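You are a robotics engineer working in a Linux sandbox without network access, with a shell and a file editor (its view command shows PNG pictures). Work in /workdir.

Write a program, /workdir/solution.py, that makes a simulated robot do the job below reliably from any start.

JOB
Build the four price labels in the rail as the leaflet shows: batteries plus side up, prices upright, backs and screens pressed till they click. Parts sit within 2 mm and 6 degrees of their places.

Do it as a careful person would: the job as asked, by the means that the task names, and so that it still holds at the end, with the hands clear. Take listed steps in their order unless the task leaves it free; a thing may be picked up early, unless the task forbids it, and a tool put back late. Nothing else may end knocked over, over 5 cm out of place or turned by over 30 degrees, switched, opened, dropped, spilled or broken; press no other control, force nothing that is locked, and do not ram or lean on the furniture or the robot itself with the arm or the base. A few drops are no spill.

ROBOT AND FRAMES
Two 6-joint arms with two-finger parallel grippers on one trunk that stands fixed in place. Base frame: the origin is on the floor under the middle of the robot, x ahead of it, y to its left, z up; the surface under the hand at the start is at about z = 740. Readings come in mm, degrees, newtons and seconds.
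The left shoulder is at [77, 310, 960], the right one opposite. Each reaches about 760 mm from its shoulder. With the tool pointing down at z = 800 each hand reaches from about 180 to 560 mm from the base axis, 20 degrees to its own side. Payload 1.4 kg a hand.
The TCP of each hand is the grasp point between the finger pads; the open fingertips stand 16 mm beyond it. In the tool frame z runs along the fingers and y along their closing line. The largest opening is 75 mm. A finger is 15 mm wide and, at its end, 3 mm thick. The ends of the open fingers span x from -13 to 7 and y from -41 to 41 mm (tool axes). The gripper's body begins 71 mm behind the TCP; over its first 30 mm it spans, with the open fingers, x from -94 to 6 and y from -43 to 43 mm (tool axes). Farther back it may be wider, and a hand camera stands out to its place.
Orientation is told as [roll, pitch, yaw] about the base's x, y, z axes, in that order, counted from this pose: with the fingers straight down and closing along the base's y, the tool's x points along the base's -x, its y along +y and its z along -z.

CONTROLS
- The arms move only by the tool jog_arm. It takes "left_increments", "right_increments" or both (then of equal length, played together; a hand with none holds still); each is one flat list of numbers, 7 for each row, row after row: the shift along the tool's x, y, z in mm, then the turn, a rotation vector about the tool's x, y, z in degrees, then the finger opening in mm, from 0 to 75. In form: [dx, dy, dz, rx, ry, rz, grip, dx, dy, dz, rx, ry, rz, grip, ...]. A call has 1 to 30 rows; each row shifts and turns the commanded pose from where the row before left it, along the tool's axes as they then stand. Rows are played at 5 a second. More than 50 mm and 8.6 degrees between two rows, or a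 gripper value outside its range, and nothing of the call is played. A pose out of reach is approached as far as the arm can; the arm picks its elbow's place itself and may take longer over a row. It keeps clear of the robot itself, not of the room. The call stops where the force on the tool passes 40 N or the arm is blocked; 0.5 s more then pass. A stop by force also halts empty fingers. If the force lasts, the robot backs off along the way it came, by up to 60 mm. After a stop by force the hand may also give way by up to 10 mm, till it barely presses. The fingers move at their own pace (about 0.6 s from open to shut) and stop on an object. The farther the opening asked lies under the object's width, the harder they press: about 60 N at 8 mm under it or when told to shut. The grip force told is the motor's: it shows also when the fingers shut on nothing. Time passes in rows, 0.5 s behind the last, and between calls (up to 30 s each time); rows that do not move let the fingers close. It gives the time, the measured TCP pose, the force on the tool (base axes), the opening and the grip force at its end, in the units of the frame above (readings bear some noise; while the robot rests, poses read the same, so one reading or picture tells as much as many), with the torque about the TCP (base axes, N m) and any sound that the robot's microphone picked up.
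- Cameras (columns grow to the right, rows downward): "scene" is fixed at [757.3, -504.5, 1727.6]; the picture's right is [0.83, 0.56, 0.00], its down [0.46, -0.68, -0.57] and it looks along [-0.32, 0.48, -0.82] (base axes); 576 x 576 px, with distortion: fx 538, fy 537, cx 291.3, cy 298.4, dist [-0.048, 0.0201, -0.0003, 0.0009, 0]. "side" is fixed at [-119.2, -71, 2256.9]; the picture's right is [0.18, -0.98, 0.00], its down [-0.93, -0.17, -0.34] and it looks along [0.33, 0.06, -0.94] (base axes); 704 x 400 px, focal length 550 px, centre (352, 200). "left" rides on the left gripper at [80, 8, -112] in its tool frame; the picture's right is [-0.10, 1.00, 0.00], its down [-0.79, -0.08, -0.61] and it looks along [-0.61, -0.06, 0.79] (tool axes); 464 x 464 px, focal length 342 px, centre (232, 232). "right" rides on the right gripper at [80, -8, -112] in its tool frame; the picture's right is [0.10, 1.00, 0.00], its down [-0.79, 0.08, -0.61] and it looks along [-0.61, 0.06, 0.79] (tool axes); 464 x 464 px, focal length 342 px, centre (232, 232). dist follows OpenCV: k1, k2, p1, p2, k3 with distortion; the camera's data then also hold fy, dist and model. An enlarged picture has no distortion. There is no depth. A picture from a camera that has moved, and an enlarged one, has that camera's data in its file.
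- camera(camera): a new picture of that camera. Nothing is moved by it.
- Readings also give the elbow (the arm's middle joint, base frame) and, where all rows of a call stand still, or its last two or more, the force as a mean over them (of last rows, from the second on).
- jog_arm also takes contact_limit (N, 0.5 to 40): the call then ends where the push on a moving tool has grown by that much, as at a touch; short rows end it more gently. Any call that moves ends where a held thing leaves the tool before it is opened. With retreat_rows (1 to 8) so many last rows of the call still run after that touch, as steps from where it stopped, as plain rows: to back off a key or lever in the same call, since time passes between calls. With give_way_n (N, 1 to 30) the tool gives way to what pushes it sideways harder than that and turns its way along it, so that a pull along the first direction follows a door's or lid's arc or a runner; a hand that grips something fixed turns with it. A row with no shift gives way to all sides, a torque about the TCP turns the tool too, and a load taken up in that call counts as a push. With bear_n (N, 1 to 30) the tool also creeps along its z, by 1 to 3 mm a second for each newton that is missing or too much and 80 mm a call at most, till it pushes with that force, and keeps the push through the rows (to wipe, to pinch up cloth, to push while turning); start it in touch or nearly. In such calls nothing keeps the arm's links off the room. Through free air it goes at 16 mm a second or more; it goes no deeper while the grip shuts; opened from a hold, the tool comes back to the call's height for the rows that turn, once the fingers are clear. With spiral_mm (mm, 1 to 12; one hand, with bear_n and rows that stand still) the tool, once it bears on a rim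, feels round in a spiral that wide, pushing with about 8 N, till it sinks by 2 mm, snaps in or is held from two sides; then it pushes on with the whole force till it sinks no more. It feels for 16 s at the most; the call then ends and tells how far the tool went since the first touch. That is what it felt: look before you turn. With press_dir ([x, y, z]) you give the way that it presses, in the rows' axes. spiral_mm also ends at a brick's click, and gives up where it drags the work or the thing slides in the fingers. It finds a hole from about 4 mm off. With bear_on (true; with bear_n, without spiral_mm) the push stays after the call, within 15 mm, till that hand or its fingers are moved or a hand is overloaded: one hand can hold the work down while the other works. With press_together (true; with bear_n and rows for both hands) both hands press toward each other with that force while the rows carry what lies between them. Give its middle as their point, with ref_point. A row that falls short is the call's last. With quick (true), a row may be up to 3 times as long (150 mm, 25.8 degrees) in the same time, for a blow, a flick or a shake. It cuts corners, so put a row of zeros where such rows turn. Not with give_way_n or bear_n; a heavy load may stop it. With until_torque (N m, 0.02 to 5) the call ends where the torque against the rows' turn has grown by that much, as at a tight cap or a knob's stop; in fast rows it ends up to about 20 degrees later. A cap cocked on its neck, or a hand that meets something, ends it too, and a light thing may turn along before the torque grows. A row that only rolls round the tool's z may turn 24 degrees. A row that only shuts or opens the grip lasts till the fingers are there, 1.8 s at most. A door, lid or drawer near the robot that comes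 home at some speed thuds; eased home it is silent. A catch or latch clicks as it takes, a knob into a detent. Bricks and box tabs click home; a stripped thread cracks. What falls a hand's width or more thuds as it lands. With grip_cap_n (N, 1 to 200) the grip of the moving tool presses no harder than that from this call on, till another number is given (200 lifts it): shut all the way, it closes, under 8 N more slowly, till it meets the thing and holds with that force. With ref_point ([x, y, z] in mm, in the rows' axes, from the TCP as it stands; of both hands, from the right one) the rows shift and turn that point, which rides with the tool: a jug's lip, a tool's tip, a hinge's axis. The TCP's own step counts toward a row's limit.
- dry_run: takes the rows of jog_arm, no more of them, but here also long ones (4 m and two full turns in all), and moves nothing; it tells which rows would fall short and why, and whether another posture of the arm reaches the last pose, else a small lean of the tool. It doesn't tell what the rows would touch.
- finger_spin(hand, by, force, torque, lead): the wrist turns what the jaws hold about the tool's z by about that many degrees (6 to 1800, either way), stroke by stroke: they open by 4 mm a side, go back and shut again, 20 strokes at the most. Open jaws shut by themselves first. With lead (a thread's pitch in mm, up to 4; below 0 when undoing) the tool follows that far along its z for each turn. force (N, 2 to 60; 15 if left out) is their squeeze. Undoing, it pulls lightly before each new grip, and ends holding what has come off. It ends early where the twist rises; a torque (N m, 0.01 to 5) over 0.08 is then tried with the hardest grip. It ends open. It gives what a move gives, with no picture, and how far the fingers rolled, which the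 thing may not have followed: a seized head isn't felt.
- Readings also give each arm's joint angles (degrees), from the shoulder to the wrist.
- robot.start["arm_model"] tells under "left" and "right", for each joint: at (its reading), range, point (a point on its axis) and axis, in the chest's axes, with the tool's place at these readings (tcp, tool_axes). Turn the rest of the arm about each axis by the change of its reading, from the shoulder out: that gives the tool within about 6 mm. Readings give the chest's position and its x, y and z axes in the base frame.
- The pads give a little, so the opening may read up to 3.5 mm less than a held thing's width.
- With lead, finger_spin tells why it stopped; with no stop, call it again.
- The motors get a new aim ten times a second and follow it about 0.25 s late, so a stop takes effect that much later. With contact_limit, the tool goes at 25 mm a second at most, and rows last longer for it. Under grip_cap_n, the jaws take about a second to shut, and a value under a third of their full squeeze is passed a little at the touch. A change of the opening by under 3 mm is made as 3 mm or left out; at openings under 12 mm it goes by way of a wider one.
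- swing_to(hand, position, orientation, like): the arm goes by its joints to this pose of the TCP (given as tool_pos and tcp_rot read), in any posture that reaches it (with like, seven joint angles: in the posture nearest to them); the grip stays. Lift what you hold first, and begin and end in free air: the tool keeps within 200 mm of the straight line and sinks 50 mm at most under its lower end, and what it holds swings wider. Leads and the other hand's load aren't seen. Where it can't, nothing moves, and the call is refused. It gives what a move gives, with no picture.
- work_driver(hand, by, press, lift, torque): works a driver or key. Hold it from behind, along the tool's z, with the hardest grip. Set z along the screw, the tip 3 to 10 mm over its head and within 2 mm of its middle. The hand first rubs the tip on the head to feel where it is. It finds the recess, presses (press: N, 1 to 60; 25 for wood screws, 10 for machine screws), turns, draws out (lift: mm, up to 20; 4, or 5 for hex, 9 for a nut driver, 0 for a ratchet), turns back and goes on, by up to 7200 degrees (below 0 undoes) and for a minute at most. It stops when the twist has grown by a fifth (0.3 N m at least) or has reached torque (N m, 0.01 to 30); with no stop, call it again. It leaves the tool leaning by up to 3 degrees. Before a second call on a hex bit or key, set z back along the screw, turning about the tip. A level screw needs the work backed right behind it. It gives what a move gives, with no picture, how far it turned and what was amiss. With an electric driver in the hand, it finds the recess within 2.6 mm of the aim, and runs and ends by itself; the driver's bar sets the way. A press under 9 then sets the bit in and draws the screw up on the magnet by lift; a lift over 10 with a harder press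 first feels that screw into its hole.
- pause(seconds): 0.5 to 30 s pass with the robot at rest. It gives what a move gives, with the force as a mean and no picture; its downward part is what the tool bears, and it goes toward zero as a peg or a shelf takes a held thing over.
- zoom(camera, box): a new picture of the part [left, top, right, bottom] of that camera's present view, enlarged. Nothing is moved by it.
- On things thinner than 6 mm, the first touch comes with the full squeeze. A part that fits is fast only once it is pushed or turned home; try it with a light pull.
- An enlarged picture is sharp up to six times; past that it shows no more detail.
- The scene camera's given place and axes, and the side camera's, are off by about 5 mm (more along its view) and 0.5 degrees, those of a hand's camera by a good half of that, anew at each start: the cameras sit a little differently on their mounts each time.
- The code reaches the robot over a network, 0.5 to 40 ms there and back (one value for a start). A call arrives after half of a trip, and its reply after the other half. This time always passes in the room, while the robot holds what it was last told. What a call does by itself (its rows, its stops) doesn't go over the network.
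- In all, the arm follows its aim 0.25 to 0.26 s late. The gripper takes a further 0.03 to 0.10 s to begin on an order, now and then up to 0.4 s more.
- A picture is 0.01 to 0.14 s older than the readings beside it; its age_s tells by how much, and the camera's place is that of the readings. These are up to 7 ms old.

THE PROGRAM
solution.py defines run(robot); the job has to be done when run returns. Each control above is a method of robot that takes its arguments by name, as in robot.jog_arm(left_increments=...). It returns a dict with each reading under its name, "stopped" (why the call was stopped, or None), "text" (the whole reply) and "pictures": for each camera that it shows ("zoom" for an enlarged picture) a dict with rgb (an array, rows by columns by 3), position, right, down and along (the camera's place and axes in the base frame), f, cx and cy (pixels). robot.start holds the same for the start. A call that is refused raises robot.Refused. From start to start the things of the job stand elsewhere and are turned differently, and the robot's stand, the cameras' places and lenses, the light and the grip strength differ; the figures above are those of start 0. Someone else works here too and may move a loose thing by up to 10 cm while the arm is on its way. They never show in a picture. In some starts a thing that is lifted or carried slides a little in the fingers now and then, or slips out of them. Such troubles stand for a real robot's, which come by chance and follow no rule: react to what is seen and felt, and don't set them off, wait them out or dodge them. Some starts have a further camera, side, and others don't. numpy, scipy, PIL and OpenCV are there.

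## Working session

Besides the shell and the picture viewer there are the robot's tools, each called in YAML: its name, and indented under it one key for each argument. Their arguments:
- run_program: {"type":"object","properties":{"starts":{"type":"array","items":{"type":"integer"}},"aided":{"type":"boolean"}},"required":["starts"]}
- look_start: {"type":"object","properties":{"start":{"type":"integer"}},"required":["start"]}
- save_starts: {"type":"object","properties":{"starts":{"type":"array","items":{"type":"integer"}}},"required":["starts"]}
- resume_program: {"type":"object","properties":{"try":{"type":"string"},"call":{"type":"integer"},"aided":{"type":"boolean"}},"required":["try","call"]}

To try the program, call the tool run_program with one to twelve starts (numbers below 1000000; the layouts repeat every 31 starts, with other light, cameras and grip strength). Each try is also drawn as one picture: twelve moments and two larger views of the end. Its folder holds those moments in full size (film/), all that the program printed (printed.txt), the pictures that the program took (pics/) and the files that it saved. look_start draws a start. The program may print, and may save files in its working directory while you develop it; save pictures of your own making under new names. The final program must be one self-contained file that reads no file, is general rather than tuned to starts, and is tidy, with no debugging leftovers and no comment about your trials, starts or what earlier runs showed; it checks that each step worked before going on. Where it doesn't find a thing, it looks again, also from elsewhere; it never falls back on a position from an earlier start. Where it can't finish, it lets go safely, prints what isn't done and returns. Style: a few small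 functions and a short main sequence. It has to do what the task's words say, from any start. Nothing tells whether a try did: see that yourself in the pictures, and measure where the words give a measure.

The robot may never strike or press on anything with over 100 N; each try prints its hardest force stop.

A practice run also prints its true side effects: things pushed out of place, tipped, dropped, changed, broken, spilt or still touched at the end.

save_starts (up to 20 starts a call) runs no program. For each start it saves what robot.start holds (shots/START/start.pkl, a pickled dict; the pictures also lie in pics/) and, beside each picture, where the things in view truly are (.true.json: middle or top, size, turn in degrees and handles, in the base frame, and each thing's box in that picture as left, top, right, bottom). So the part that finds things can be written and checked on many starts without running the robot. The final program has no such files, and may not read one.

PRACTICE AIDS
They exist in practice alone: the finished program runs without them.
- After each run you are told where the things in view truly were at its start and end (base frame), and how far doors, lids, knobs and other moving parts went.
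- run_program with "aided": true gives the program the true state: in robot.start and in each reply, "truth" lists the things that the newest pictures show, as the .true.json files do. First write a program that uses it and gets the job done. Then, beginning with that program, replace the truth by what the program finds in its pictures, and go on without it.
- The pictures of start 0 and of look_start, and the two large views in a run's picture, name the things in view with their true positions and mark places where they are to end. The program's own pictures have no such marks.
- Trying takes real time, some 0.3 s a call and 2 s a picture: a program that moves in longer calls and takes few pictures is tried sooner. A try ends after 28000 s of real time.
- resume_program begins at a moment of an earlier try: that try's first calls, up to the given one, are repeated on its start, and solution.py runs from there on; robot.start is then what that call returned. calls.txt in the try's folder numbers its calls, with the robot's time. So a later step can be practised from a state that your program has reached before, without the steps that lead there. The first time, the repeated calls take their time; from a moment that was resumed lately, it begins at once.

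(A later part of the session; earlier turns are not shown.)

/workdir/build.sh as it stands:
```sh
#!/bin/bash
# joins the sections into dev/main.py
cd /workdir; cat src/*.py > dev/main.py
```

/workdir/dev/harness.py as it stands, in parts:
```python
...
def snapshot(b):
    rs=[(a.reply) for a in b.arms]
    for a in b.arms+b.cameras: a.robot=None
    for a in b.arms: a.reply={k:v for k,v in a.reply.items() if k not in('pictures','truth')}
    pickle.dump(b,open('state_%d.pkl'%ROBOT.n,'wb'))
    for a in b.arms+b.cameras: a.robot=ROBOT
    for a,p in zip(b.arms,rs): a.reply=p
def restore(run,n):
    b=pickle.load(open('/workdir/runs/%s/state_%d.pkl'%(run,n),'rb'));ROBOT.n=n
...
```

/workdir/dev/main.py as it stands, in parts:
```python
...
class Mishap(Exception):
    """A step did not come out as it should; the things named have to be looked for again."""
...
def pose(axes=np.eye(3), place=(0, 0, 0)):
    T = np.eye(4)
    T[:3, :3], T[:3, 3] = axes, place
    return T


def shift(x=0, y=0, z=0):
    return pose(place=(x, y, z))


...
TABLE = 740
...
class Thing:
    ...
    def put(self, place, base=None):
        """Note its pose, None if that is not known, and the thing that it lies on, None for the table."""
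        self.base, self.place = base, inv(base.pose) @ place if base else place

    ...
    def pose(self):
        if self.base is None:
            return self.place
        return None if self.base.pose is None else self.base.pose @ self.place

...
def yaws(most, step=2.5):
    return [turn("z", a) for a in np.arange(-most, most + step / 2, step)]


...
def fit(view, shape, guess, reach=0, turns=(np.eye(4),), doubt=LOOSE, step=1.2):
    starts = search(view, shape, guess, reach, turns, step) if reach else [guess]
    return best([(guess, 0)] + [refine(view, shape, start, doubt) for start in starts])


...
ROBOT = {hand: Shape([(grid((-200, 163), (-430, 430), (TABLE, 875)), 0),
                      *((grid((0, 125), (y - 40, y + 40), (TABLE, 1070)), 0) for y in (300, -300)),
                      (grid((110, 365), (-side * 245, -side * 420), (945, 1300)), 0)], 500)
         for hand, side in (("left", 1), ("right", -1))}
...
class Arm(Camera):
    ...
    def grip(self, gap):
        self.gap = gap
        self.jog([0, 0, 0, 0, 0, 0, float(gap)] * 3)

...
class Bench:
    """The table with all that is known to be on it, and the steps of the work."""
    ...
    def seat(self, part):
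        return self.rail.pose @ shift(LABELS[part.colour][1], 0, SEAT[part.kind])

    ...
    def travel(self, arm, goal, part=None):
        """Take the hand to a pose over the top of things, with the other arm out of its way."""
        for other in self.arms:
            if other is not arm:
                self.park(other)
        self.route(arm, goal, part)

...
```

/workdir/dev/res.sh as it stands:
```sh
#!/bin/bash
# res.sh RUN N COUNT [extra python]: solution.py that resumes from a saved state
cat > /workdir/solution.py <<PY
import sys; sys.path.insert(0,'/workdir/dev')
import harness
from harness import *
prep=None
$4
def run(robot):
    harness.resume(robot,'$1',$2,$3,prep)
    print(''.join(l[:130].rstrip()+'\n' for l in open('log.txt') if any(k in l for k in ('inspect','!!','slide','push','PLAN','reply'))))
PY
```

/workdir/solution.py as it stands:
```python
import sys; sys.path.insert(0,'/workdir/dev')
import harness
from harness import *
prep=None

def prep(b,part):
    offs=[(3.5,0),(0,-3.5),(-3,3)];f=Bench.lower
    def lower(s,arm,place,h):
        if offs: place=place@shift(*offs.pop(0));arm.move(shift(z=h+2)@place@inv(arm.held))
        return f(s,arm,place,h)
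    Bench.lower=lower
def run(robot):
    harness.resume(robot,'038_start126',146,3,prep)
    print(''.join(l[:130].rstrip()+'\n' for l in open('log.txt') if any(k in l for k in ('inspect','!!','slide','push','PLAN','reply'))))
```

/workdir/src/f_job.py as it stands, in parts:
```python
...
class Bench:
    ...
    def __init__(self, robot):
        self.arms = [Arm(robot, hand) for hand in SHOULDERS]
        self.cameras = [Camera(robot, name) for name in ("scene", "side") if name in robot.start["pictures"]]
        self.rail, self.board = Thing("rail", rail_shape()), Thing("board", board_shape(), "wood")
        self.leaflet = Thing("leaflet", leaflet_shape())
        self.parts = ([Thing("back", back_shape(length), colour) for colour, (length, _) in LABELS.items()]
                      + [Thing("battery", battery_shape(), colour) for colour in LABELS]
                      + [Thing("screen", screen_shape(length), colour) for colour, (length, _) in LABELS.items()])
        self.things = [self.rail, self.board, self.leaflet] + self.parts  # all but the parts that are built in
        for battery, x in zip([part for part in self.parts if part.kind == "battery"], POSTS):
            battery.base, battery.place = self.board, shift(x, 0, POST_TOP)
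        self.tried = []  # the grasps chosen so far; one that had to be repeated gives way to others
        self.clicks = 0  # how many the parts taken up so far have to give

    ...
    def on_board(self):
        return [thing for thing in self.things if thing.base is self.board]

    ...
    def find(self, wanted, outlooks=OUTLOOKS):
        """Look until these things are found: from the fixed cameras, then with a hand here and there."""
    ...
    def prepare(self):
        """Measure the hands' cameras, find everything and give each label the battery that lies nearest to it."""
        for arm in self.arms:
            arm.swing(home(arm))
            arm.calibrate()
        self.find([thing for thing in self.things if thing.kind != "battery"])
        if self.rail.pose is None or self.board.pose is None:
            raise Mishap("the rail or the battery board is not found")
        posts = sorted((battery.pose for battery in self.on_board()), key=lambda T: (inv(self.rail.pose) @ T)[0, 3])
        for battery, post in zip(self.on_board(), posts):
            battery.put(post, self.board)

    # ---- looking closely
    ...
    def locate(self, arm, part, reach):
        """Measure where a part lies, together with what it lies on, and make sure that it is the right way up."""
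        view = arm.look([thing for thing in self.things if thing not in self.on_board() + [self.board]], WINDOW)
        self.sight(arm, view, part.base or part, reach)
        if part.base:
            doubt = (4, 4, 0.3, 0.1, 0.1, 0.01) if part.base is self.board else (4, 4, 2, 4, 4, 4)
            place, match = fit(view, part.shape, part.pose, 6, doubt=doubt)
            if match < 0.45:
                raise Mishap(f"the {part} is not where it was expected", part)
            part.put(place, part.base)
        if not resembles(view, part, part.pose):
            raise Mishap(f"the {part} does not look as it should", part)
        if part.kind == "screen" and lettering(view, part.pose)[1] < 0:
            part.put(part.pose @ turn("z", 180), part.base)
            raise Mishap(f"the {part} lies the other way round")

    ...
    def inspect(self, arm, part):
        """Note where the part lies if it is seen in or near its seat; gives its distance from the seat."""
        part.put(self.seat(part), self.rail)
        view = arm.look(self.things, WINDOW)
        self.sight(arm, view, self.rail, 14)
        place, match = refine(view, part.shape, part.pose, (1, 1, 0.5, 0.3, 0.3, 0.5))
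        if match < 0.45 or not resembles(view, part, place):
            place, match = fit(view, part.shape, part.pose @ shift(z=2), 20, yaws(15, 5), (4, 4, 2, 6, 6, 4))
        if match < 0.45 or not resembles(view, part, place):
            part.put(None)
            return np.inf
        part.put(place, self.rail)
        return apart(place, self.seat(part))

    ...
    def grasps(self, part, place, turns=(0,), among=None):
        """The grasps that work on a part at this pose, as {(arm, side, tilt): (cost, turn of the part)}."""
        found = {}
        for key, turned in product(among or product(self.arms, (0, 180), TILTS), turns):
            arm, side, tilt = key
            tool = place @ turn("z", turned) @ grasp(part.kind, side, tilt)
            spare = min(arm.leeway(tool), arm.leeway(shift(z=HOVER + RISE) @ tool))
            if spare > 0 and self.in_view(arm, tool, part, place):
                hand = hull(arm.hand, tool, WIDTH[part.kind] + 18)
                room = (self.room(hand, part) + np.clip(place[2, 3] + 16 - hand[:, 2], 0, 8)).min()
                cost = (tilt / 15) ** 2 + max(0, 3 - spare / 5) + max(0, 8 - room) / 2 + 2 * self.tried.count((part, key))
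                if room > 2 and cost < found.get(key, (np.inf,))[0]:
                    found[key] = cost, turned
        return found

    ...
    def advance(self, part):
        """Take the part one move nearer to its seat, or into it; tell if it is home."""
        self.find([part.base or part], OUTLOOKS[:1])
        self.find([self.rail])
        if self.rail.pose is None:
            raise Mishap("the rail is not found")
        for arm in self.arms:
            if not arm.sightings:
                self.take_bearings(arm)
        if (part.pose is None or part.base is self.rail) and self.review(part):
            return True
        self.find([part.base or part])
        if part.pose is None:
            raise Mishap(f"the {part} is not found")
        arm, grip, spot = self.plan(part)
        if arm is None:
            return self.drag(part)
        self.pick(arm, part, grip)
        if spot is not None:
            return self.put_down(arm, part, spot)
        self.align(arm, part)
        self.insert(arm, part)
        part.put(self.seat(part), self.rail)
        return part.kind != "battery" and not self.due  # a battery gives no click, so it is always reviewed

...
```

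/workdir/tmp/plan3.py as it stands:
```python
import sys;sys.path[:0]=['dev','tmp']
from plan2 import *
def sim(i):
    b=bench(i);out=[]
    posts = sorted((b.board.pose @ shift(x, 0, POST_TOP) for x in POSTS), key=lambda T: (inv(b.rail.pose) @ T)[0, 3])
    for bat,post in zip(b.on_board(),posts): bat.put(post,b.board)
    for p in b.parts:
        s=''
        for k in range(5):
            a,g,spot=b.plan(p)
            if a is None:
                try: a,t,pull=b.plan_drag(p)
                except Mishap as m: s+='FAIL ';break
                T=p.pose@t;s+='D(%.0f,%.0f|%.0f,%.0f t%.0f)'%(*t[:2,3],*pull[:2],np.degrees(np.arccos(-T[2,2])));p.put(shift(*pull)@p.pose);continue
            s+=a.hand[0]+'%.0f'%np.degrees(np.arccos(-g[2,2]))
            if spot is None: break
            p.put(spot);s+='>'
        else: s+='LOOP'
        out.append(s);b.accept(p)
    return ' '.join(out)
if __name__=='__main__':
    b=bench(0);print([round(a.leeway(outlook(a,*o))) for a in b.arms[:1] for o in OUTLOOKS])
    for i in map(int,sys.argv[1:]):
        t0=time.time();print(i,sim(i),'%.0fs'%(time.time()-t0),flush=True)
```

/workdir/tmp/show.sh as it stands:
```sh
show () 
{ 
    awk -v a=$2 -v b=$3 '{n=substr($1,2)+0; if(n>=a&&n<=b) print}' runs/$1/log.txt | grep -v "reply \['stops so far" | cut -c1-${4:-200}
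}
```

```bash
cd /workdir; cat > dev/drop.txt <<'E'
def prep(b,part):
    todo=dict(zip([p for p in b.parts if p in b.things],SHARES));f=Bench.align
    def align(s,arm,p):
        if p in todo:
            k=todo.pop(p);goal=s.seat(p)@inv(arm.held);T=arm.pose.copy();T[:3,3]+=k*(goal-T)[:3,3];T[2,3]=max(T[2,3],TABLE+68)
            s.travel(arm,T,p);arm.grip(WIDTH[p.kind]+12);arm.grip(0);arm.adrift=True
            raise Mishap('slipped')
        return f(s,arm,p)
    Bench.align=align
E
sed -i "s/'slide','push','PLAN','reply'/'slide','found','PLAN','reply','scan'/" dev/res.sh; dev/res.sh 038_start126 146 3 "SHARES=(0.4,0.05,0.8)
$(cat dev/drop.txt)"
```

```text
(no output)
```

resume_program:
  try: "038_start126"
  call: 146
  aided: true

```text
start 126: the program ran to its end; ended at 815 s after 552 calls; force stops 0; side effects: none; picture: runs/049_start126/film.png
truly, at the start (base frame, mm): label rail middle [421.0, 92.0, 751.0], turned -90.0 degrees; coin battery middle [501.0, 118.0, 759.0], turned -84.0 degrees; coin battery middle [507.0, 58.0, 759.0], turned -84.0 degrees; coin battery middle [514.0, -2.0, 759.0], turned -84.0 degrees; coin battery middle [521.0, -61.0, 759.0], turned -84.0 degrees; green label back middle [313.0, 577.0, 751.0], turned 114.0 degrees; green label screen middle [500.0, -184.0, 746.0], turned 24.0 degrees; white label back middle [508.0, 277.0, 751.0], turned -76.0 degrees; white label screen middle [307.0, -87.0, 746.0], turned 108.0 degrees; red label back middle [281.0, 224.0, 751.0], turned -127.0 degrees; red label screen middle [364.0, -340.0, 746.0], turned 56.0 degrees; yellow label back middle [440.0, 441.0, 751.0], turned 16.0 degrees; yellow label screen middle [326.0, -223.0, 746.0], turned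 130.0 degrees; battery board middle [511.0, 28.0, 748.0], turned -84.0 degrees; leaflet middle [698.0, 90.0, 873.0], turned -81.0 degrees
truly, at the end (base frame, mm): label rail middle [421.0, 92.0, 751.0], turned -90.0 degrees; coin battery middle [420.0, 242.0, 774.0], turned 134.0 degrees; coin battery middle [471.0, 71.0, 752.0], turned -137.0 degrees; coin battery middle [502.0, -6.0, 760.0], turned -86.0 degrees; coin battery middle [421.0, 138.0, 774.0], turned 31.0 degrees; green label back middle [421.0, 242.0, 767.0], turned -91.0 degrees; green label screen middle [500.0, -184.0, 746.0], turned 24.0 degrees; white label back middle [421.0, 138.0, 767.0], turned -91.0 degrees; white label screen middle [307.0, -87.0, 746.0], turned 108.0 degrees; red label back middle [421.0, 40.0, 767.0], turned 90.0 degrees; red label screen middle [364.0, -340.0, 746.0], turned 56.0 degrees; yellow label back middle [421.0, -52.0, 767.0], turned -91.0 degrees; yellow label screen middle [326.0, -223.0, 746.0], turned 130.0 degrees; battery board middle [506.0, 21.0, 748.0], turned -89.0 degrees; leaflet middle [698.0, 90.0, 873.0], turned -81.0 degrees
 scene []
[523 677] scan side []
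[525 677] scan right []
[528 681] scan scene []
[530 681] scan side []
[531 681] scan left []
[534 687] scan scene []
[536 687] scan side []
[538 687] scan right []
[541 692] scan scene []
[543 692] scan side []
[544 692] scan left []
[547 698] scan scene []
[548 698] scan side []
[550 698] scan right []
[551 698] !! Mishap: the red label's battery is not found.
[551 698] PLAN yellow label's battery [521.4 -69.3 757.3 -54.6] true [([420.0, 242.0, 774.0], 134.0, 3), ([471.0, 71.0, 752.0], -1
[554 705] !! Mishap: the yellow label's battery is not where it was expected.
[554 705] scan scene []
[555 705] scan side []
[560 716] scan scene []
[561 716] scan side []
[563 716] scan left []
[565 717] scan scene []
[566 717] scan side []
[568 717] scan right []
[572 725] inspect inf due 0 0.28 [-0.2 0.1 0. 0. 0. -0. ] true [-46. 81. -14. 4. 0.]
[572 725] scan scene []
[573 725] scan side []
[578 734] scan scene []
[580 734] scan side []
[582 734] scan left []
[584 736] scan scene []
[586 736] scan side []
[588 736] scan right []
[590 738] scan scene []
[592 738] scan side []
[594 738] scan left []
[597 742] scan scene []
[599 742] scan side []
[601 742] scan right []
[604 747] scan scene []
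[606 747] scan side []
[607 747] scan left []
[610 752] scan scene []
[611 752] scan side []
[613 752] scan right []
[616 758] scan scene []
[618 758] scan side []
[620 758] scan left []
[623 763] scan scene []
[624 763] scan side []
[626 763] scan right []
[627 763] !! Mishap: the yellow label's battery is not found.
[627 763] scan scene []
[628 763] scan side []
[632 768] scan scene []
[633 768] scan side []
[635 768] scan left []
[637 769] scan scene []
[638 769] scan side []
[640 769] scan right []
[644 777] inspect inf due 0 0.29 [-0.1 0.1 0. 0. -0. 0. ] true [-46. 81. -14. 4. 0.]
[644 777] scan scene []
[645 777] scan side []
[648 786] scan scene []
[650 786] scan side []
[652 786] scan left []
[654 788] scan scene []
[656 788] scan side []
[658 788] scan right []
[660 790] scan scene []
[662 790] scan side []
[664 790] scan left []
[667 794] scan scene []
[669 794] scan side []
[671 794] scan right []
[674 799] scan scene []
[676 799] scan side []
[678 799] scan left []
[681 804] scan scene []
[682 804] scan side []
[684 804] scan right []
[687 810] scan scene []
[689 810] scan side []
[691 810] scan left []
[694 815] scan scene []
[695 815] scan side []
[697 815] scan right []
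[698 815] !! Mishap: the yellow label's battery is not found.
```

```bash
cd /workdir; grep -vE "scan (scene|side|left|right)| am " runs/049_start126/log.txt | cut -c1-210 | sed -n 1,60p
```

```text
[146 271] PLAN white label's battery [ 511.3 53.8 756.2 -128.5] true [([420.0, 242.0, 774.0], 134.0, 3), ([507.0, 58.0, 759.0], -83.0, 0), ([514.0, -2.0, 759.0], -83.0, 0), ([521.0, -61.0, 759.0], -83.0, 0)] ('
[149 277] sight board 0.84 [ 1. -0.4 -0.3 -0.9 -0.2 0.1] err [ 0.1 0.1 0.1 1.3 0. -1.5 10.5 -1.3 1. ]
[149 277] plus 0.65
[149 277] on base white label's battery 0.84 [ 0. -0.1 0. -0. -0. -0. ]
[153 285] sight board 0.85 [-0. -0.3 0.3 -0.2 0. -0. ] err [ 0.1 0. 0.1 1.2 -0. -1.5 10.3 -1.3 0.9]
[153 285] plus 0.63
[153 285] on base white label's battery 0.87 [ 0. -0.1 0. -0. -0. -0. ]
[154 287] grip 22.8
[155 287] held 0.89 [ 0.4 -0.1 13.4 0. 0. -0. ] over seat [ 84.3 87.3 -14.9 -0.5 -0. -38.4] true [-104. -1. 0. -136. 3.]
[158 294] grip 0.0
[158 294] !! Mishap: slipped.
[178 306] review white label's battery
[182 316] sight rail 0.71 [ 1.4 -0.6 -0.4 -0.2 0.1 -0.2] err [ 0.1 0. 0.2 1.2 -0. -1.6 10.5 -0.8 0.9]
[182 316] inspect inf due 0 0.05 [ 0.1 -0. 0. -0. 0. 0. ] true [ 51. 58. -33. 20. 29.]
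[235 352] !! Mishap: the white label's battery is not found.
[250 358] review white label's battery
[253 366] sight rail 0.70 [-0.2 0.2 -0.3 0.3 0. -0. ] err [ 0.1 0. 0.2 1.2 0. -1.6 10.6 -0.8 1. ]
[253 366] inspect inf due 0 0.20 [ 0.1 -0. 0. 0. -0. 0. ] true [ 51. 58. -33. 20. 29.]
[295 391] plus 0.38
[295 391] found white label's battery 0.62 [479.1 85.5 740.6 31. ] true [([420.0, 242.0, 774.0], 134.0, 3), ([479.0, 87.0, 748.0], -70.0, 29), ([514.0, -2.0, 759.0], -83.0, 0), ([521.0, -61.0, 759.0], -83.0, 0)
[295 391] PLAN white label's battery [479.1 85.5 740. 46. ] true [([420.0, 242.0, 774.0], 134.0, 3), ([479.0, 87.0, 748.0], -70.0, 29), ([514.0, -2.0, 759.0], -83.0, 0), ([521.0, -61.0, 759.0], -83.0, 0)] ('lef
[299 401] sight white label's battery 0.65 [ 1. -4.5 2.1 -0. -0. 0. ] err [ 0.1 0.1 0.1 1.2 -0. -1.5 9.6 -0.7 1.3]
[299 401] plus 0.58
[303 408] sight white label's battery 0.59 [ 0.4 -0.1 -0.3 0. -0. -0. ] err [ 0.1 0.2 0.1 1.1 -0.1 -1.6 9.7 -0.7 1.5]
[303 408] plus 0.56
[307 416] sight white label's battery 0.61 [-0.5 0.7 -2.4 0. -0. -0. ] err [ 0.1 0.1 0.1 1.2 -0. -1.6 10.1 -0.7 1.3]
[307 416] plus 0.56
[311 423] sight white label's battery 0.65 [-0.6 0.3 0.3 0. -0. -0. ] err [ 0.1 0.1 0.1 1.2 0. -1.6 10.4 -0.7 1.1]
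[311 423] plus 0.56
[315 432] grip 3.6
[315 432] !! Mishap: the fingers missed the white label's battery.
[320 435] plus 0.58
[320 435] found white label's battery 0.64 [ 548.4 -71.6 739.8 -180. ] true [([420.0, 242.0, 774.0], 134.0, 3), ([471.0, 71.0, 752.0], -137.0, 94), ([508.0, -6.0, 759.0], -85.0, 0), ([542.0, -68.0, 743.0], -72.
[320 435] PLAN white label's battery [548.4 -71.6 740. 165. ] true [([420.0, 242.0, 774.0], 134.0, 3), ([471.0, 71.0, 752.0], -137.0, 94), ([508.0, -6.0, 759.0], -85.0, 0), ([542.0, -68.0, 743.0], -72.0, 0)] ('
[324 453] sight white label's battery 0.60 [ 1.8 -0.3 0.2 0. 0. 0. ] err [-0.2 -0. 0.1 0.9 1.4 1.4 7.8 1.3 -1.4]
[324 453] plus 0.70
[327 458] sight white label's battery 0.54 [-0.1 -0.3 0. 0. 0. 0. ] err [-0.2 -0. 0.1 0.9 1.4 1.4 7.8 1.4 -1.4]
[327 458] plus 0.80
[328 460] grip 22.8
[329 460] !! Mishap: the white label's battery is not seen in the fingers.
[332 470] push 3 off [-4. -1.7 -2.5 0.1 -0.2 -0.3] F [0.8, -0.2, 9.8]
[335 473] PLAN white label's battery [330. 80. 740. -90.] true [([420.0, 242.0, 774.0], 134.0, 3), ([471.0, 71.0, 752.0], -137.0, 94), ([507.0, -6.0, 759.0], -86.0, 0), ([327.0, 80.0, 743.0], 32.0, 0)] ('left',
[341 491] sight white label's battery 0.78 [ 3.6 -0.1 0.7 0. -0. -0. ] err [-0. 0. 0.2 1.3 0. -1.7 11.3 0.4 1. ]
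[341 491] plus 0.62
[344 496] sight white label's battery 0.83 [ 0.8 -0.1 -0.6 -0. -0. 0. ] err [-0. 0. 0.2 1.3 0. -1.7 11.4 0.4 1.1]
[344 496] plus 0.70
[345 498] grip 22.8
[346 498] held 0.77 [ 1.6 -0.1 17.8 0. 10. 0. ] over seat [ 58.7 -94.7 -30.8 -0.2 -0.1 0.2] true [ 67. 50. -36. -47. 94.]
[350 505] held same [ 1.6 -0.1 17.8 0. 10. 0. ] over seat [ 0.8 0. 20.1 0.1 0.2 -0.1] true [ 1. 0. 20. 122. 0.]
[350 505] sight rail 0.72 [-0.1 -0.4 -0.3 -0.3 -0. -0.1] err [ 0. 0.1 0.2 1.2 0. -1.7 11. 0.3 1.4]
[353 512] held 0.71 [ 1.5 -0.1 17.7 -0. 10. 0. ] over seat [1.5 0.3 9.1 0.1 0.1 0. ] true [ 1. 1. 9. 122. 0.]
[353 512] sight rail 0.72 [0.1 0.2 0.1 0.1 0. 0.1] err [ 0. 0.1 0.2 1.2 0. -1.7 10.8 0.1 1.4]
[355 515] held same [ 1.5 -0.1 17.7 -0. 10. 0. ] over seat [ 0. -0.7 10.2 0. 0. -0.1] true [ 0. -1. 10. 122. 0.]
[355 515] sight rail 0.72 [ 0. 0.1 0. -0.1 0. 0.1] err [ 0.1 0.1 0.2 1.1 0. -1.6 10.7 0. 1.4]
[356 518] push 3 off [ 0.3 -0.7 0.6 -0.1 0. 0.4] F [-2.3, 1.0, 7.1]
[359 522] review white label's battery
[363 528] sight rail 0.70 [-1.8 -1.3 0.3 -0.1 0.3 -0.1] err [ 0. 0.1 0.2 1. 0. -1.7 10.7 0.1 1.6]
[363 528] plus 0.72
[363 528] plus 0.72
[363 528] inspect 0.3 due 0 0.81 [-0.1 -0.3 -0. -0. 0. 0. ] true [ 0. 0. 0. 121. 0.]
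```

View /workdir/runs/049_start126/film.png

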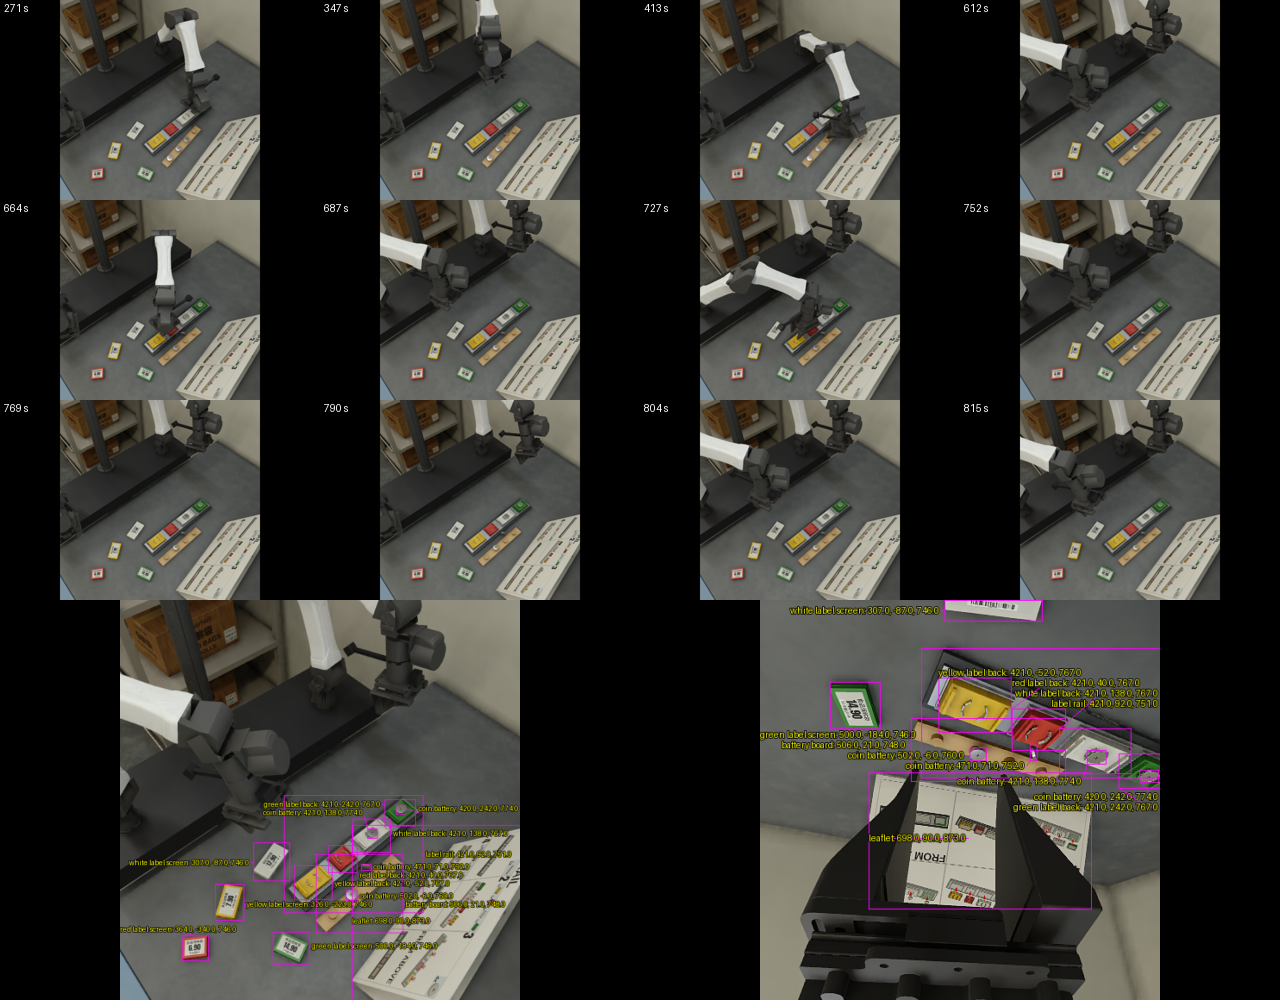

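```bash
cd /workdir; python tmp/plan3.py $(seq 0 30) > tmp/plan_before.txt 2>&1 & cd /workdir; sleep 1; cp -r src tmp/src_049; wait; cat tmp/plan_before.txt | cut -c1-150
```

```text
[8, 28, 8, 28]
0 l20 l30 l0 l0 r0 l0 l0 l0 r30>r0 r10 D(2,6|140,0 t20)r30 r0>l0 11s
1 l0 l10 l30 l0>r0 l10 l30 r20 r0 l20 r0>r10 r0 r30>r0 12s
2 l0 l0 l0 l20 l0 l0 r20 r0 r0>l0 l0 r0>l0 r0 10s
3 l20 l20 l20>r0 l0>r0 l30 l30 r30 r30 l0 r10>r20 r0 r0 34s
4 l20 l0 l0 l10 r20 r30 l20 l0 r40>r0 r0 r0>l0 r20 10s
5 l10 l30 r0 l0>r0 l30 r30 r20 r10 r30 r10 r10 D(5,8|-121,70 t40)r0 28s
6 l10 l30 D(-1,6|138,-24 t20)l0 l10 r0 r20 l10 l0 r0 r0 D(-2,-7|-140,0 t30)r20 r0>l0 10s
7 l0 l0 l10>l10 r0 l0 l0 l20 r30 r0>l0 r40 r10 r10 10s
8 l0 D(7,7|-132,-48 t42)l30 l10 l20 l10 l20 l30 r30 r10>l0 r10>l0 l10 r0>r10 22s
9 l0 l10 l40 l0>r0 l0 r20 r20 r10 r20>l0 r0>l0 r0 r0 16s
10 D(-0,-5|-121,70 t20)l0 l0 l20 l0>r0 l10 r0 r0 r0 r0>r0 r0 r0 r10 11s
11 l0 l0 l20 l0 l0 l0 l0 l20 l0 r0>l0 r0>l0 r10>l10 11s
12 l0 l0 l10 l20 l0 l10 l20 r10 l10 r20 r10 r10 5s
13 l0 l0 l10 l10>r0 l0 l0 l20 r20 D(-3,-6|-140,0 t30)r0>l0 r20 r10>r0 r0 13s
14 l30 l10 l10>r0 l10>r0 l30 r20 r0 r0 r20 r30 r10 r10 15s
15 l0 l20 l0>r0 r10 l20 l30 r20 r10 r0>l0 r20 r0 r30 10s
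16 l20 l10 l0 D(1,-7|-132,-48 t30)l0 l40 l30 l20 l0 r0 r10 r0>l0 D(9,2|-140,0 t40)r10>l0 20s
17 l10 l30 l30>r0 l20>r0 l30 r30 r20 r0 r20>l10 r10 r20 r0 28s
18 l0 l20 l0>r0 r0 r30>l0 r20 r20 r0 r10>l0 r0>l20 r0 D(-8,6|-138,24 t40)r20>r0 32s
19 l0 r0 l30 l0>r0 l0 l20 r10 r0 r30>l0 r0 r0 r0 12s
20 l0 l0 D(-4,-6|-138,-24 t30)l0 l20 l0 l20 r20 r0 l10 r0>l0 r10>l0 r0>r0 13s
21 l0 l0 l20 l0>r0 l0 l0 r20 r0 r0>l0 r30 r0>r0 r30>r0 14s
22 l0 l0 l10 l30 l0 l0 l0 r20 r0>l0 r0>l0 l10 D(22,4|-140,0 t30)r10 13s
23 l0 l0 l40 r10 l0 l0 l20 l30 r0>l0 r10>l0 r0 r30 13s
24 l10>r0 l40 l20 l10 r0 r20 r20 r30 r0 D(-31,4|-138,24 t42)r30 r10 r20 13s
25 D(-0,4|-107,-90 t20)l0 l10 l30 D(5,8|-138,-24 t40)l0>r0 l30 l40 r30 r30 r0>l0 r20 r20 r0 55s
26 l0 l10 l30 l0>r0 l30 r30 r10 r0 r0>l0 r0 r10 r0 13s
27 l20 l0 l30 l0 r0 r0 l0 l0 r0 D(1,6|140,0 t20)r0 r40>l0 r30 15s
28 l10 l0 l0 l20 l0 l10 l20 r20 r10>l0 r10>l0 r10>l0 r0 9s
29 D(-2,7|-138,24 t30)l0 l10 l0>r0 r0 l10 l30 l30 r30 r0>l0 r0>l10 r10 r40 41s
30 l0 l10 l0>r0 r10 l10 r0 r0 r0 r20 r30>r0 r0 r20 13s
```

```bash
cd /workdir; python - <<'E'
p='src/f_job.py';s=open(p).read()
def rep(a,b,n=1):
    global s
    assert s.count(a)==n,(a,s.count(a));s=s.replace(a,b)
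rep('''        found = {}
        for key, turned in product(among''','''        found, slack = {}, 8 * (place[2, 3] > TABLE + 5)  # on the rail and the board the fingertips go in close
        for key, turned in product(among''')
rep("np.clip(place[2, 3] + 16 - hand[:, 2], 0, 8)).min()","np.clip(place[2, 3] + 16 - hand[:, 2], 0, slack)).min()")
rep('''        for battery, x in zip([part for part in self.parts if part.kind == "battery"], POSTS):
            battery.base, battery.place = self.board, shift(x, 0, POST_TOP)
''','''        self.posts = {}  # where each battery lay on the board
''')
rep('''        posts = sorted((battery.pose for battery in self.on_board()), key=lambda T: (inv(self.rail.pose) @ T)[0, 3])
        for battery, post in zip(self.on_board(), posts):
            battery.put(post, self.board)
''','''        posts = sorted((shift(x, 0, POST_TOP) for x in POSTS), key=lambda T: (inv(self.rail.pose) @ self.board.pose @ T)[0, 3])
        for battery, post in zip([part for part in self.parts if part.kind == "battery"], posts):
            battery.base, battery.place = self.posts[battery] = self.board, post
''')
open(p,'w').write(s)
E
grep -n "on_board" src/*.py
```

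```text
src/f_job.py:65:    def on_board(self):
src/f_job.py:172:        for battery in self.on_board() * (thing is self.board):
src/f_job.py:194:        view = arm.look([thing for thing in self.things if thing not in self.on_board() + [self.board]], WINDOW)
```

```bash
cd /workdir; cp tmp/src_049/f_job.py src/f_job.py; python - <<'E'
p='src/f_job.py';s=open(p).read()
def rep(a,b,n=1):
    global s
    assert s.count(a)==n,(a,s.count(a));s=s.replace(a,b)
rep('''        found = {}
        for key, turned in product(among''','''        found, slack = {}, 8 * (place[2, 3] > TABLE + 5)  # on the rail and the board the fingertips go in close
        for key, turned in product(among''')
rep("np.clip(place[2, 3] + 16 - hand[:, 2], 0, 8)).min()","np.clip(place[2, 3] + 16 - hand[:, 2], 0, slack)).min()")
rep('''        self.tried = []  #''','''        self.posts = {}  # each battery's own place on the board
        self.tried = []  #''')
rep('''            battery.put(post, self.board)
''','''            battery.put(post, self.board)
            self.posts[battery] = battery.place
''')
rep('''        self.find([part.base or part])
        if part.pose is None:
''','''        self.find([part.base or part])
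        if part.pose is None and part in self.posts:  # it may have stayed on its post, or fallen back onto it
            part.base, part.place = self.board, self.posts[part]
        if part.pose is None:
''')
rep("place, match = fit(view, part.shape, part.pose, 6, doubt=doubt)","place, match = fit(view, part.shape, part.pose, 10, doubt=doubt)")
open(p,'w').write(s)
p='dev/harness.py';s=open(p).read()
s=s.replace("    for a in b.arms+b.cameras: a.robot=ROBOT\n    return b","    for a in b.arms+b.cameras: a.robot=ROBOT\n    if not hasattr(b,'posts'): b.posts={t:t.place for t in b.on_board()}\n    return b")
open(p,'w').write(s)
E
./build.sh; (python tmp/plan3.py $(seq 0 15) > tmp/pa.txt 2>&1 & python tmp/plan3.py $(seq 16 30) > tmp/pb.txt 2>&1; wait); cat tmp/pa.txt tmp/pb.txt | grep -v '^\[' | sed 's/ [0-9]*s$//' > tmp/plan_after.txt; grep -v '^\[' tmp/plan_before.txt | sed 's/ [0-9]*s$//' | diff - tmp/plan_after.txt
sed -i "s/,'scan'))/))/" dev/res.sh
dev/res.sh 038_start126 146 3 "SHARES=(0.03,0.4,-0.6)
$(cat dev/drop.txt)"
```

```text
(no output)
```

resume_program:
  try: "038_start126"
  call: 146
  aided: true

```text
start 126: the program ran to its end; ended at 598 s after 221 calls; force stops 0; side effects: none; picture: runs/050_start126/film.png
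truly, at the start (base frame, mm): label rail middle [421.0, 92.0, 751.0], turned -90.0 degrees; coin battery middle [501.0, 118.0, 759.0], turned -84.0 degrees; coin battery middle [507.0, 58.0, 759.0], turned -84.0 degrees; coin battery middle [514.0, -2.0, 759.0], turned -84.0 degrees; coin battery middle [521.0, -61.0, 759.0], turned -84.0 degrees; green label back middle [313.0, 577.0, 751.0], turned 114.0 degrees; green label screen middle [500.0, -184.0, 746.0], turned 24.0 degrees; white label back middle [508.0, 277.0, 751.0], turned -76.0 degrees; white label screen middle [307.0, -87.0, 746.0], turned 108.0 degrees; red label back middle [281.0, 224.0, 751.0], turned -127.0 degrees; red label screen middle [364.0, -340.0, 746.0], turned 56.0 degrees; yellow label back middle [440.0, 441.0, 751.0], turned 16.0 degrees; yellow label screen middle [326.0, -223.0, 746.0], turned 130.0 degrees; battery board middle [511.0, 28.0, 748.0], turned -84.0 degrees; leaflet middle [698.0, 90.0, 873.0], turned -81.0 degrees
truly, at the end (base frame, mm): label rail middle [421.0, 92.0, 751.0], turned -90.0 degrees; coin battery middle [420.0, 242.0, 774.0], turned 134.0 degrees; coin battery middle [421.0, 138.0, 774.0], turned -46.0 degrees; coin battery middle [421.0, 40.0, 774.0], turned 173.0 degrees; coin battery middle [421.0, -52.0, 774.0], turned -9.0 degrees; green label back middle [421.0, 242.0, 767.0], turned -91.0 degrees; green label screen middle [500.0, -184.0, 746.0], turned 24.0 degrees; white label back middle [421.0, 138.0, 767.0], turned -91.0 degrees; white label screen middle [307.0, -87.0, 746.0], turned 108.0 degrees; red label back middle [421.0, 40.0, 767.0], turned 90.0 degrees; red label screen middle [364.0, -340.0, 746.0], turned 56.0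 degrees; yellow label back middle [421.0, -52.0, 767.0], turned -91.0 degrees; yellow label screen middle [326.0, -223.0, 746.0], turned 130.0 degrees; battery board middle [508.0, 29.0, 748.0], turned -84.0 degrees; leaflet middle [698.0, 90.0, 873.0], turned -81.0 degrees
[True, True, True]
159:slipped.; 282:slipped.; 330:slipped. | 94 pictures, 256 s
[146 271] PLAN white label's battery [ 511.3 53.8 756.2 -128.5] true [([420.0, 242.0, 774.0], 134.0, 3), ([507.0, 58.0, 759.0], -8
[159 295] !! Mishap: slipped.
[181 315] inspect inf due 0 0.08 [ 0. -0. 0. 0. 0. -0.] true [-104. -1. 0. -136. 3.]
[236 351] PLAN white label's battery [ 510.8 52.9 756.7 -128.4] true [([420.0, 242.0, 774.0], 134.0, 3), ([505.0, 59.0, 760.0], -8
[263 403] inspect 0.6 due 0 0.78 [ 0.3 -0.5 -0. 0. 0. 0. ] true [ 0. 0. 0. 43. 1.]
[263 403] slide [8.9 5.7 0. ]
[269 413] inspect 0.4 due 0 0.79 [ 0.3 -0.3 -0. 0. 0. 0. ] true [ 0. 0. 0. 44. 0.]
[269 413] PLAN red label's battery [ 517.8 -6.4 756.6 -143.3] true [([420.0, 242.0, 774.0], 134.0, 3), ([421.0, 138.0, 774.0], -46
[282 443] !! Mishap: slipped.
[288 446] found red label's battery 0.74 [481.3 3.5 739.5 26.6] true [([420.0, 242.0, 774.0], 134.0, 3), ([421.0, 138.0, 774.0], -
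[288 446] PLAN red label's battery [481.3 3.5 740. 11.6] true [([420.0, 242.0, 774.0], 134.0, 3), ([421.0, 138.0, 774.0], -46.0, 0
[310 489] inspect 0.4 due 0 0.89 [-0.1 0.4 -0. 0. -0. 0. ] true [ 0. 0. 0. -98. 0.]
[310 489] slide [-9.9 -3.3 0. ]
[316 499] inspect 0.1 due 0 0.90 [-0.1 0.1 0. 0. -0. 0. ] true [ 0. 0. 0. -97. 0.]
[316 499] PLAN yellow label's battery [525.1 -63.6 757.1 96.7] true [([420.0, 242.0, 774.0], 134.0, 3), ([421.0, 138.0, 774.0], -4
[330 536] !! Mishap: slipped.
[337 540] found yellow label's battery 0.81 [559.3 -70.1 740.3 45. ] true [([420.0, 242.0, 774.0], 134.0, 3), ([421.0, 138.0, 774.
[337 540] PLAN yellow label's battery [ 559.3 -70.1 740. -165. ] true [([420.0, 242.0, 774.0], 134.0, 3), ([421.0, 138.0, 774.0],
[361 587] inspect 0.6 due 0 0.81 [ 0.3 0.5 -0. 0. -0. -0. ] true [ 0. 0. 0. 81. 0.]
[361 587] slide [-9. 5.6 0. ]
[367 598] inspect 0.1 due 0 0.72 [-0. 0.1 -0. -0. -0. -0. ] true [ 0. 0. 0. 81. 0.]
```

```bash
cd /workdir; dev/res.sh 038_start126 55 3 "SHARES=(0.1,1.0,0.75)
$(cat dev/drop.txt)"
```

```text
(no output)
```

resume_program:
  try: "038_start126"
  call: 55
  aided: true

```text
start 126: the program ran to its end; ended at 411 s after 277 calls; force stops 0; side effects: none; picture: runs/051_start126/film.png
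truly, at the start (base frame, mm): label rail middle [421.0, 92.0, 751.0], turned -90.0 degrees; coin battery middle [501.0, 118.0, 759.0], turned -84.0 degrees; coin battery middle [507.0, 58.0, 759.0], turned -84.0 degrees; coin battery middle [514.0, -2.0, 759.0], turned -84.0 degrees; coin battery middle [521.0, -61.0, 759.0], turned -84.0 degrees; green label back middle [313.0, 577.0, 751.0], turned 114.0 degrees; green label screen middle [500.0, -184.0, 746.0], turned 24.0 degrees; white label back middle [508.0, 277.0, 751.0], turned -76.0 degrees; white label screen middle [307.0, -87.0, 746.0], turned 108.0 degrees; red label back middle [281.0, 224.0, 751.0], turned -127.0 degrees; red label screen middle [364.0, -340.0, 746.0], turned 56.0 degrees; yellow label back middle [440.0, 441.0, 751.0], turned 16.0 degrees; yellow label screen middle [326.0, -223.0, 746.0], turned 130.0 degrees; battery board middle [511.0, 28.0, 748.0], turned -84.0 degrees; leaflet middle [698.0, 90.0, 873.0], turned -81.0 degrees
truly, at the end (base frame, mm): label rail middle [421.0, 92.0, 751.0], turned -90.0 degrees; coin battery middle [501.0, 118.0, 759.0], turned -84.0 degrees; coin battery middle [507.0, 58.0, 759.0], turned -84.0 degrees; coin battery middle [514.0, -2.0, 759.0], turned -84.0 degrees; coin battery middle [521.0, -61.0, 759.0], turned -84.0 degrees; green label back middle [421.0, 242.0, 767.0], turned -91.0 degrees; green label screen middle [500.0, -184.0, 746.0], turned 24.0 degrees; white label back middle [421.0, 138.0, 767.0], turned -91.0 degrees; white label screen middle [307.0, -87.0, 746.0], turned 108.0 degrees; red label back middle [422.0, 10.0, 773.0], turned -129.0 degrees; red label screen middle [364.0, -340.0, 746.0], turned 56.0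 degrees; yellow label back middle [417.0, 66.0, 773.0], turned 0.0 degrees; yellow label screen middle [326.0, -223.0, 746.0], turned 130.0 degrees; battery board middle [511.0, 28.0, 748.0], turned -84.0 degrees; leaflet middle [698.0, 90.0, 873.0], turned -81.0 degrees
[True, False, False]
64:slipped.; 102:slipped.; 115:review back; 157:red back is not found.; 168:review back; 211:red back is not found.; 222:slipped.; 235:review back; 278:yellow back is not found.; 289:review back; 332:yellow back is not found. | 155 pictures, 287 s
[55 101] PLAN white label's back [514.1 273.7 740. -76.5] true [([508.0, 277.0, 751.0], -76.0, 0)] ('left', 'tilt 0', None)
[64 116] !! Mishap: slipped.
[73 126] found white label's back 0.75 [510. 259.3 734.9 103.4] true [([504.0, 263.0, 751.0], -77.0, 0)]
[73 126] PLAN white label's back [510. 259.3 740. -76.6] true [([504.0, 263.0, 751.0], -77.0, 0)] ('left', 'tilt 10', None)
[89 159] reply ['heard: snap']
[93 163] PLAN red label's back [289.7 219.2 740. 52.7] true [([281.0, 224.0, 751.0], -127.0, 0)] ('left', 'tilt 0', None)
[102 182] !! Mishap: slipped.
[118 199] inspect inf due 1 0.24 [-0.4 -0.7 0. -0. 0. -0. ] true [ 6. -2. 6. -37. 0.]
[157 235] !! Mishap: the red label's back is not found.
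[172 251] inspect inf due 1 0.21 [-0. -0.6 0.1 -0. 0. 0.2] true [ 6. -2. 6. -37. 0.]
[211 287] !! Mishap: the red label's back is not found.
[211 287] PLAN yellow label's back [446.9 435.6 740. 15.9] true [([440.0, 441.0, 751.0], 16.0, 0)] ('left', 'tilt 20', None)
[222 309] !! Mishap: slipped.
[238 324] inspect inf due 2 0.29 [-0.2 1.3 0.2 0. -0. 0. ] true [-118. -4. 6. 90. 0.]
[278 361] !! Mishap: the yellow label's back is not found.
[292 374] inspect inf due 2 0.25 [ 0.5 -0.9 -0.2 0. -0. -0. ] true [-118. -4. 6. 90. 0.]
[332 410] !! Mishap: the yellow label's back is not found.
```

```bash
cd /workdir; python - <<'E'
p='src/f_job.py';s=open(p).read()
a="fit(view, part.shape, part.pose @ shift(z=2), 20, yaws(15, 5), (4, 4, 2, 6, 6, 4))"
assert a in s
s=s.replace(a,"fit(view, part.shape, part.pose @ shift(z=4), 36, yaws(90, 5), (4, 4, 3, 6, 6, 4), 1.5)")
open(p,'w').write(s)
E
./build.sh; dev/res.sh 038_start126 74 2 "SHARES=(1.0,0.93)
$(cat dev/drop.txt)"
```

```text
(no output)
```

resume_program:
  try: "038_start126"
  call: 74
  aided: true

```text
start 126: the program ran to its end; ended at 386 s after 134 calls; force stops 1, the hardest at 43 N; side effects: none; picture: runs/052_start126/film.png
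truly, at the start (base frame, mm): label rail middle [421.0, 92.0, 751.0], turned -90.0 degrees; coin battery middle [501.0, 118.0, 759.0], turned -84.0 degrees; coin battery middle [507.0, 58.0, 759.0], turned -84.0 degrees; coin battery middle [514.0, -2.0, 759.0], turned -84.0 degrees; coin battery middle [521.0, -61.0, 759.0], turned -84.0 degrees; green label back middle [313.0, 577.0, 751.0], turned 114.0 degrees; green label screen middle [500.0, -184.0, 746.0], turned 24.0 degrees; white label back middle [508.0, 277.0, 751.0], turned -76.0 degrees; white label screen middle [307.0, -87.0, 746.0], turned 108.0 degrees; red label back middle [281.0, 224.0, 751.0], turned -127.0 degrees; red label screen middle [364.0, -340.0, 746.0], turned 56.0 degrees; yellow label back middle [440.0, 441.0, 751.0], turned 16.0 degrees; yellow label screen middle [326.0, -223.0, 746.0], turned 130.0 degrees; battery board middle [511.0, 28.0, 748.0], turned -84.0 degrees; leaflet middle [698.0, 90.0, 873.0], turned -81.0 degrees
truly, at the end (base frame, mm): label rail middle [292.0, 107.0, 751.0], turned -71.0 degrees; coin battery middle [501.0, 118.0, 759.0], turned -84.0 degrees; coin battery middle [507.0, 58.0, 759.0], turned -84.0 degrees; coin battery middle [514.0, -2.0, 759.0], turned -84.0 degrees; coin battery middle [521.0, -61.0, 759.0], turned -84.0 degrees; green label back middle [244.0, 249.0, 767.0], turned -72.0 degrees; green label screen middle [500.0, -184.0, 746.0], turned 24.0 degrees; white label back middle [277.0, 150.0, 767.0], turned -72.0 degrees; white label screen middle [288.0, -88.0, 746.0], turned 107.0 degrees; red label back middle [309.0, 57.0, 767.0], turned -72.0 degrees; red label screen middle [364.0, -340.0, 746.0], turned 56.0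 degrees; yellow label back middle [338.0, -30.0, 767.0], turned 108.0 degrees; yellow label screen middle [326.0, -223.0, 746.0], turned 130.0 degrees; battery board middle [511.0, 28.0, 748.0], turned -84.0 degrees; leaflet middle [698.0, 90.0, 873.0], turned -81.0 degrees
[True, True]
83:slipped.; 96:review back; 114:left arm stopped in row 3 (left hand): force on tool passed its limit ; 133:rail is not where it was expected.; 173:slipped.; 187:review back | 42 pictures, 227 s
[74 132] PLAN red label's back [289.7 219.2 740. 52.7] true [([281.0, 224.0, 751.0], -127.0, 0)] ('left', 'tilt 0', None)
[83 151] !! Mishap: slipped.
[99 168] inspect 6.9 due 1 0.28 [-0.1 -0.7 0.1 0. 0. -0. ] true [ 7. -2. 6. -37. 0.]
[99 168] PLAN red label's back [ 422.9 29.2 762.7 -126.8] true [([419.0, 33.0, 773.0], -127.0, 0)] ('left', 'tilt 10', None)
[114 200] reply stopped in row 3 (left hand): the force on the tool passed its limit at 43 N (the readings are from after the stop
[114 200] !! Mishap: the left arm stopped in row 3 (left hand): the force on the tool passed its limit at 43 N (the readings are f
[120 210] PLAN red label's back [310. 40. 740. -60.] true [([309.0, 57.0, 767.0], -72.0, 0)] ('right', 'tilt 10', None)
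[131 234] reply ['heard: pop']
[133 236] !! Mishap: the rail is not where it was expected.
[140 250] found rail 0.67 [297.4 104.9 731.4 -71.2] true [([292.0, 107.0, 751.0], -71.0, 0)]
[140 250] PLAN red label's back [ 390. -180. 740. 180.] true [([388.0, -177.0, 751.0], 178.0, 0)] ('right', 'tilt 0', None)
[158 303] reply ['heard: snap']
[162 307] PLAN yellow label's back [446.9 435.6 740. 15.9] true [([440.0, 441.0, 751.0], 16.0, 0)] ('left', 'tilt 0', None)
[173 333] !! Mishap: slipped.
[190 350] inspect 37.2 due 1 0.30 [ 2. -0.9 0.1 -0. -0. 0. ] true [-28.7 21.6 6. 86. 0. ]
[190 350] PLAN yellow label's back [ 354.3 3.3 761.8 -164.7] true [([350.0, 5.0, 773.0], 15.0, 0)] ('right', 'tilt 0', None)
[204 382] reply ['heard: snap']
```

```bash
cd /workdir; source tmp/show.sh; show 052_start126 99 134 230
```

```text
[99 168] sight rail 0.68 [ 0.5 0.2 0.8 -0.3 0. 0.1] err [ 0. 0. 0.1 1.3 0.1 -1.8 12.2 -0.4 0.6]
[99 168] inspect 6.9 due 1 0.28 [-0.1 -0.7 0.1 0. 0. -0. ] true [ 7. -2. 6. -37. 0.]
[99 168] PLAN red label's back [ 422.9 29.2 762.7 -126.8] true [([419.0, 33.0, 773.0], -127.0, 0)] ('left', 'tilt 10', None)
[101 176] am [-0.1 -0.1 -0.3 -0.5 0.2 0.2]
[102 176] sight rail 0.74 [ 1.5 0.4 -1.2 -0.2 -0.5 -0. ] err [ 0. 0. 0.1 1.3 -0. -1.8 11.4 -0.4 0.7]
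[102 176] on base red label's back 0.70 [-0.1 -0.2 0.3 -0.7 0.3 -0.1]
[103 180] am [-0.7 -0.7 -1.1 0.2 0.1 -0. ]
[104 181] grip 42.6
[105 181] held 0.73 [ 4.8 -0. 26.9 -0. 9.8 -0.1] over seat [ 6.5 -1.8 6.9 0.5 0. -37.2] true [ 7. -2. 6. -37. 0.]
[107 188] am [ 1.6 -0.3 0.8 0. 0.2 0. ]
[108 188] held 0.73 [ 4.8 -0. 27. -0. 9.9 -0.1] over seat [-1.4 -0.5 19.9 -0. 0.3 -0. ] true [-1. 0. 18. 0. 1.]
[108 188] sight rail 0.68 [-0.5 0.5 1.2 0.5 0.2 -0. ] err [ 0. 0.1 0.1 1.3 -0. -1.8 11.3 -0.7 0.8]
[109 193] am [ 0.2 -0.2 1.1 0.1 0.1 0. ]
[110 193] held same [ 4.8 -0. 27. -0. 9.9 -0.1] over seat [-0.1 -0.3 8.9 -0.1 0.1 -0. ] true [0. 0. 9. 0. 0.]
[110 193] sight rail 0.69 [-0.1 -0.2 -0.2 -0.1 0.1 -0. ] err [ 0. 0.1 0.1 1.2 -0.1 -1.7 11. -1. 0.7]
[111 196] push 3 off [-1.1 0.1 -3.3 -0.1 0. 0.3] F [-1.0, 0.2, 8.5]
[112 197] push 10 off [-0.8 -0.6 -2.2 0.1 0.1 0.3] F [-3.3, 2.3, 13.3]
[113 198] push 16 off [-0.7 -1. -1.2 0.1 0.1 0.3] F [0.5, -1.8, 20.2]
[114 200] reply stopped in row 3 (left hand): the force on the tool passed its limit at 43 N (the readings are from after the stop); the commanded ['heard: snap']
[114 200] !! Mishap: the left arm stopped in row 3 (left hand): the force on the tool passed its limit at 43 N (the readings are from after the stop); the commanded pose is now the measured one.
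[117 206] push 3 off [ 5.9 6.3 -18.2 -0.5 2.6 6.4] F [2.6, 3.3, 19.3]
[120 210] PLAN red label's back [310. 40. 740. -60.] true [([309.0, 57.0, 767.0], -72.0, 0)] ('right', 'tilt 10', None)
[123 222] am [-1.4 1.1 2.7 -0.3 0.5 -0.8]
[124 222] sight red label's back 0.76 [-12. 14.1 19.4 0.6 0.1 -11.8] err [ 0.2 0.1 0.1 1.2 1.2 1.7 7.3 -3.4 -1.4]
[126 227] am [-0.7 1.7 0.8 0. 0.2 -0.1]
[127 227] sight red label's back 0.80 [-1.3 -0.4 -0.9 -0.2 0.6 0.1] err [ 0.2 0.4 0.3 1. 1.4 1.6 7.7 -2.2 -13.8]
[128 230] am [-0.3 0.5 1.3 -0. 0.1 -0.2]
[129 231] grip 42.9
[130 231] held 0.79 [ 5.9 -0. 23. -16.7 -0.1 -179.1] over seat [ -17.7 -113.3 -13.4 -0.2 -0.3 18.6] true [ 0.8 -0.2 0. -1. 0. ]
[131 234] reply ['heard: pop']
[132 236] am [ 0.1 -1. 0.5 -0.1 -0.1 -0.1]
[133 236] held same [ 5.9 -0. 23. -16.7 -0.1 -179.1] over seat [-0.1 0.9 20.5 -0.1 0.1 0.1] true [ 54. 102. 35. -19. 1.]
[133 236] !! Mishap: the rail is not where it was expected.
```

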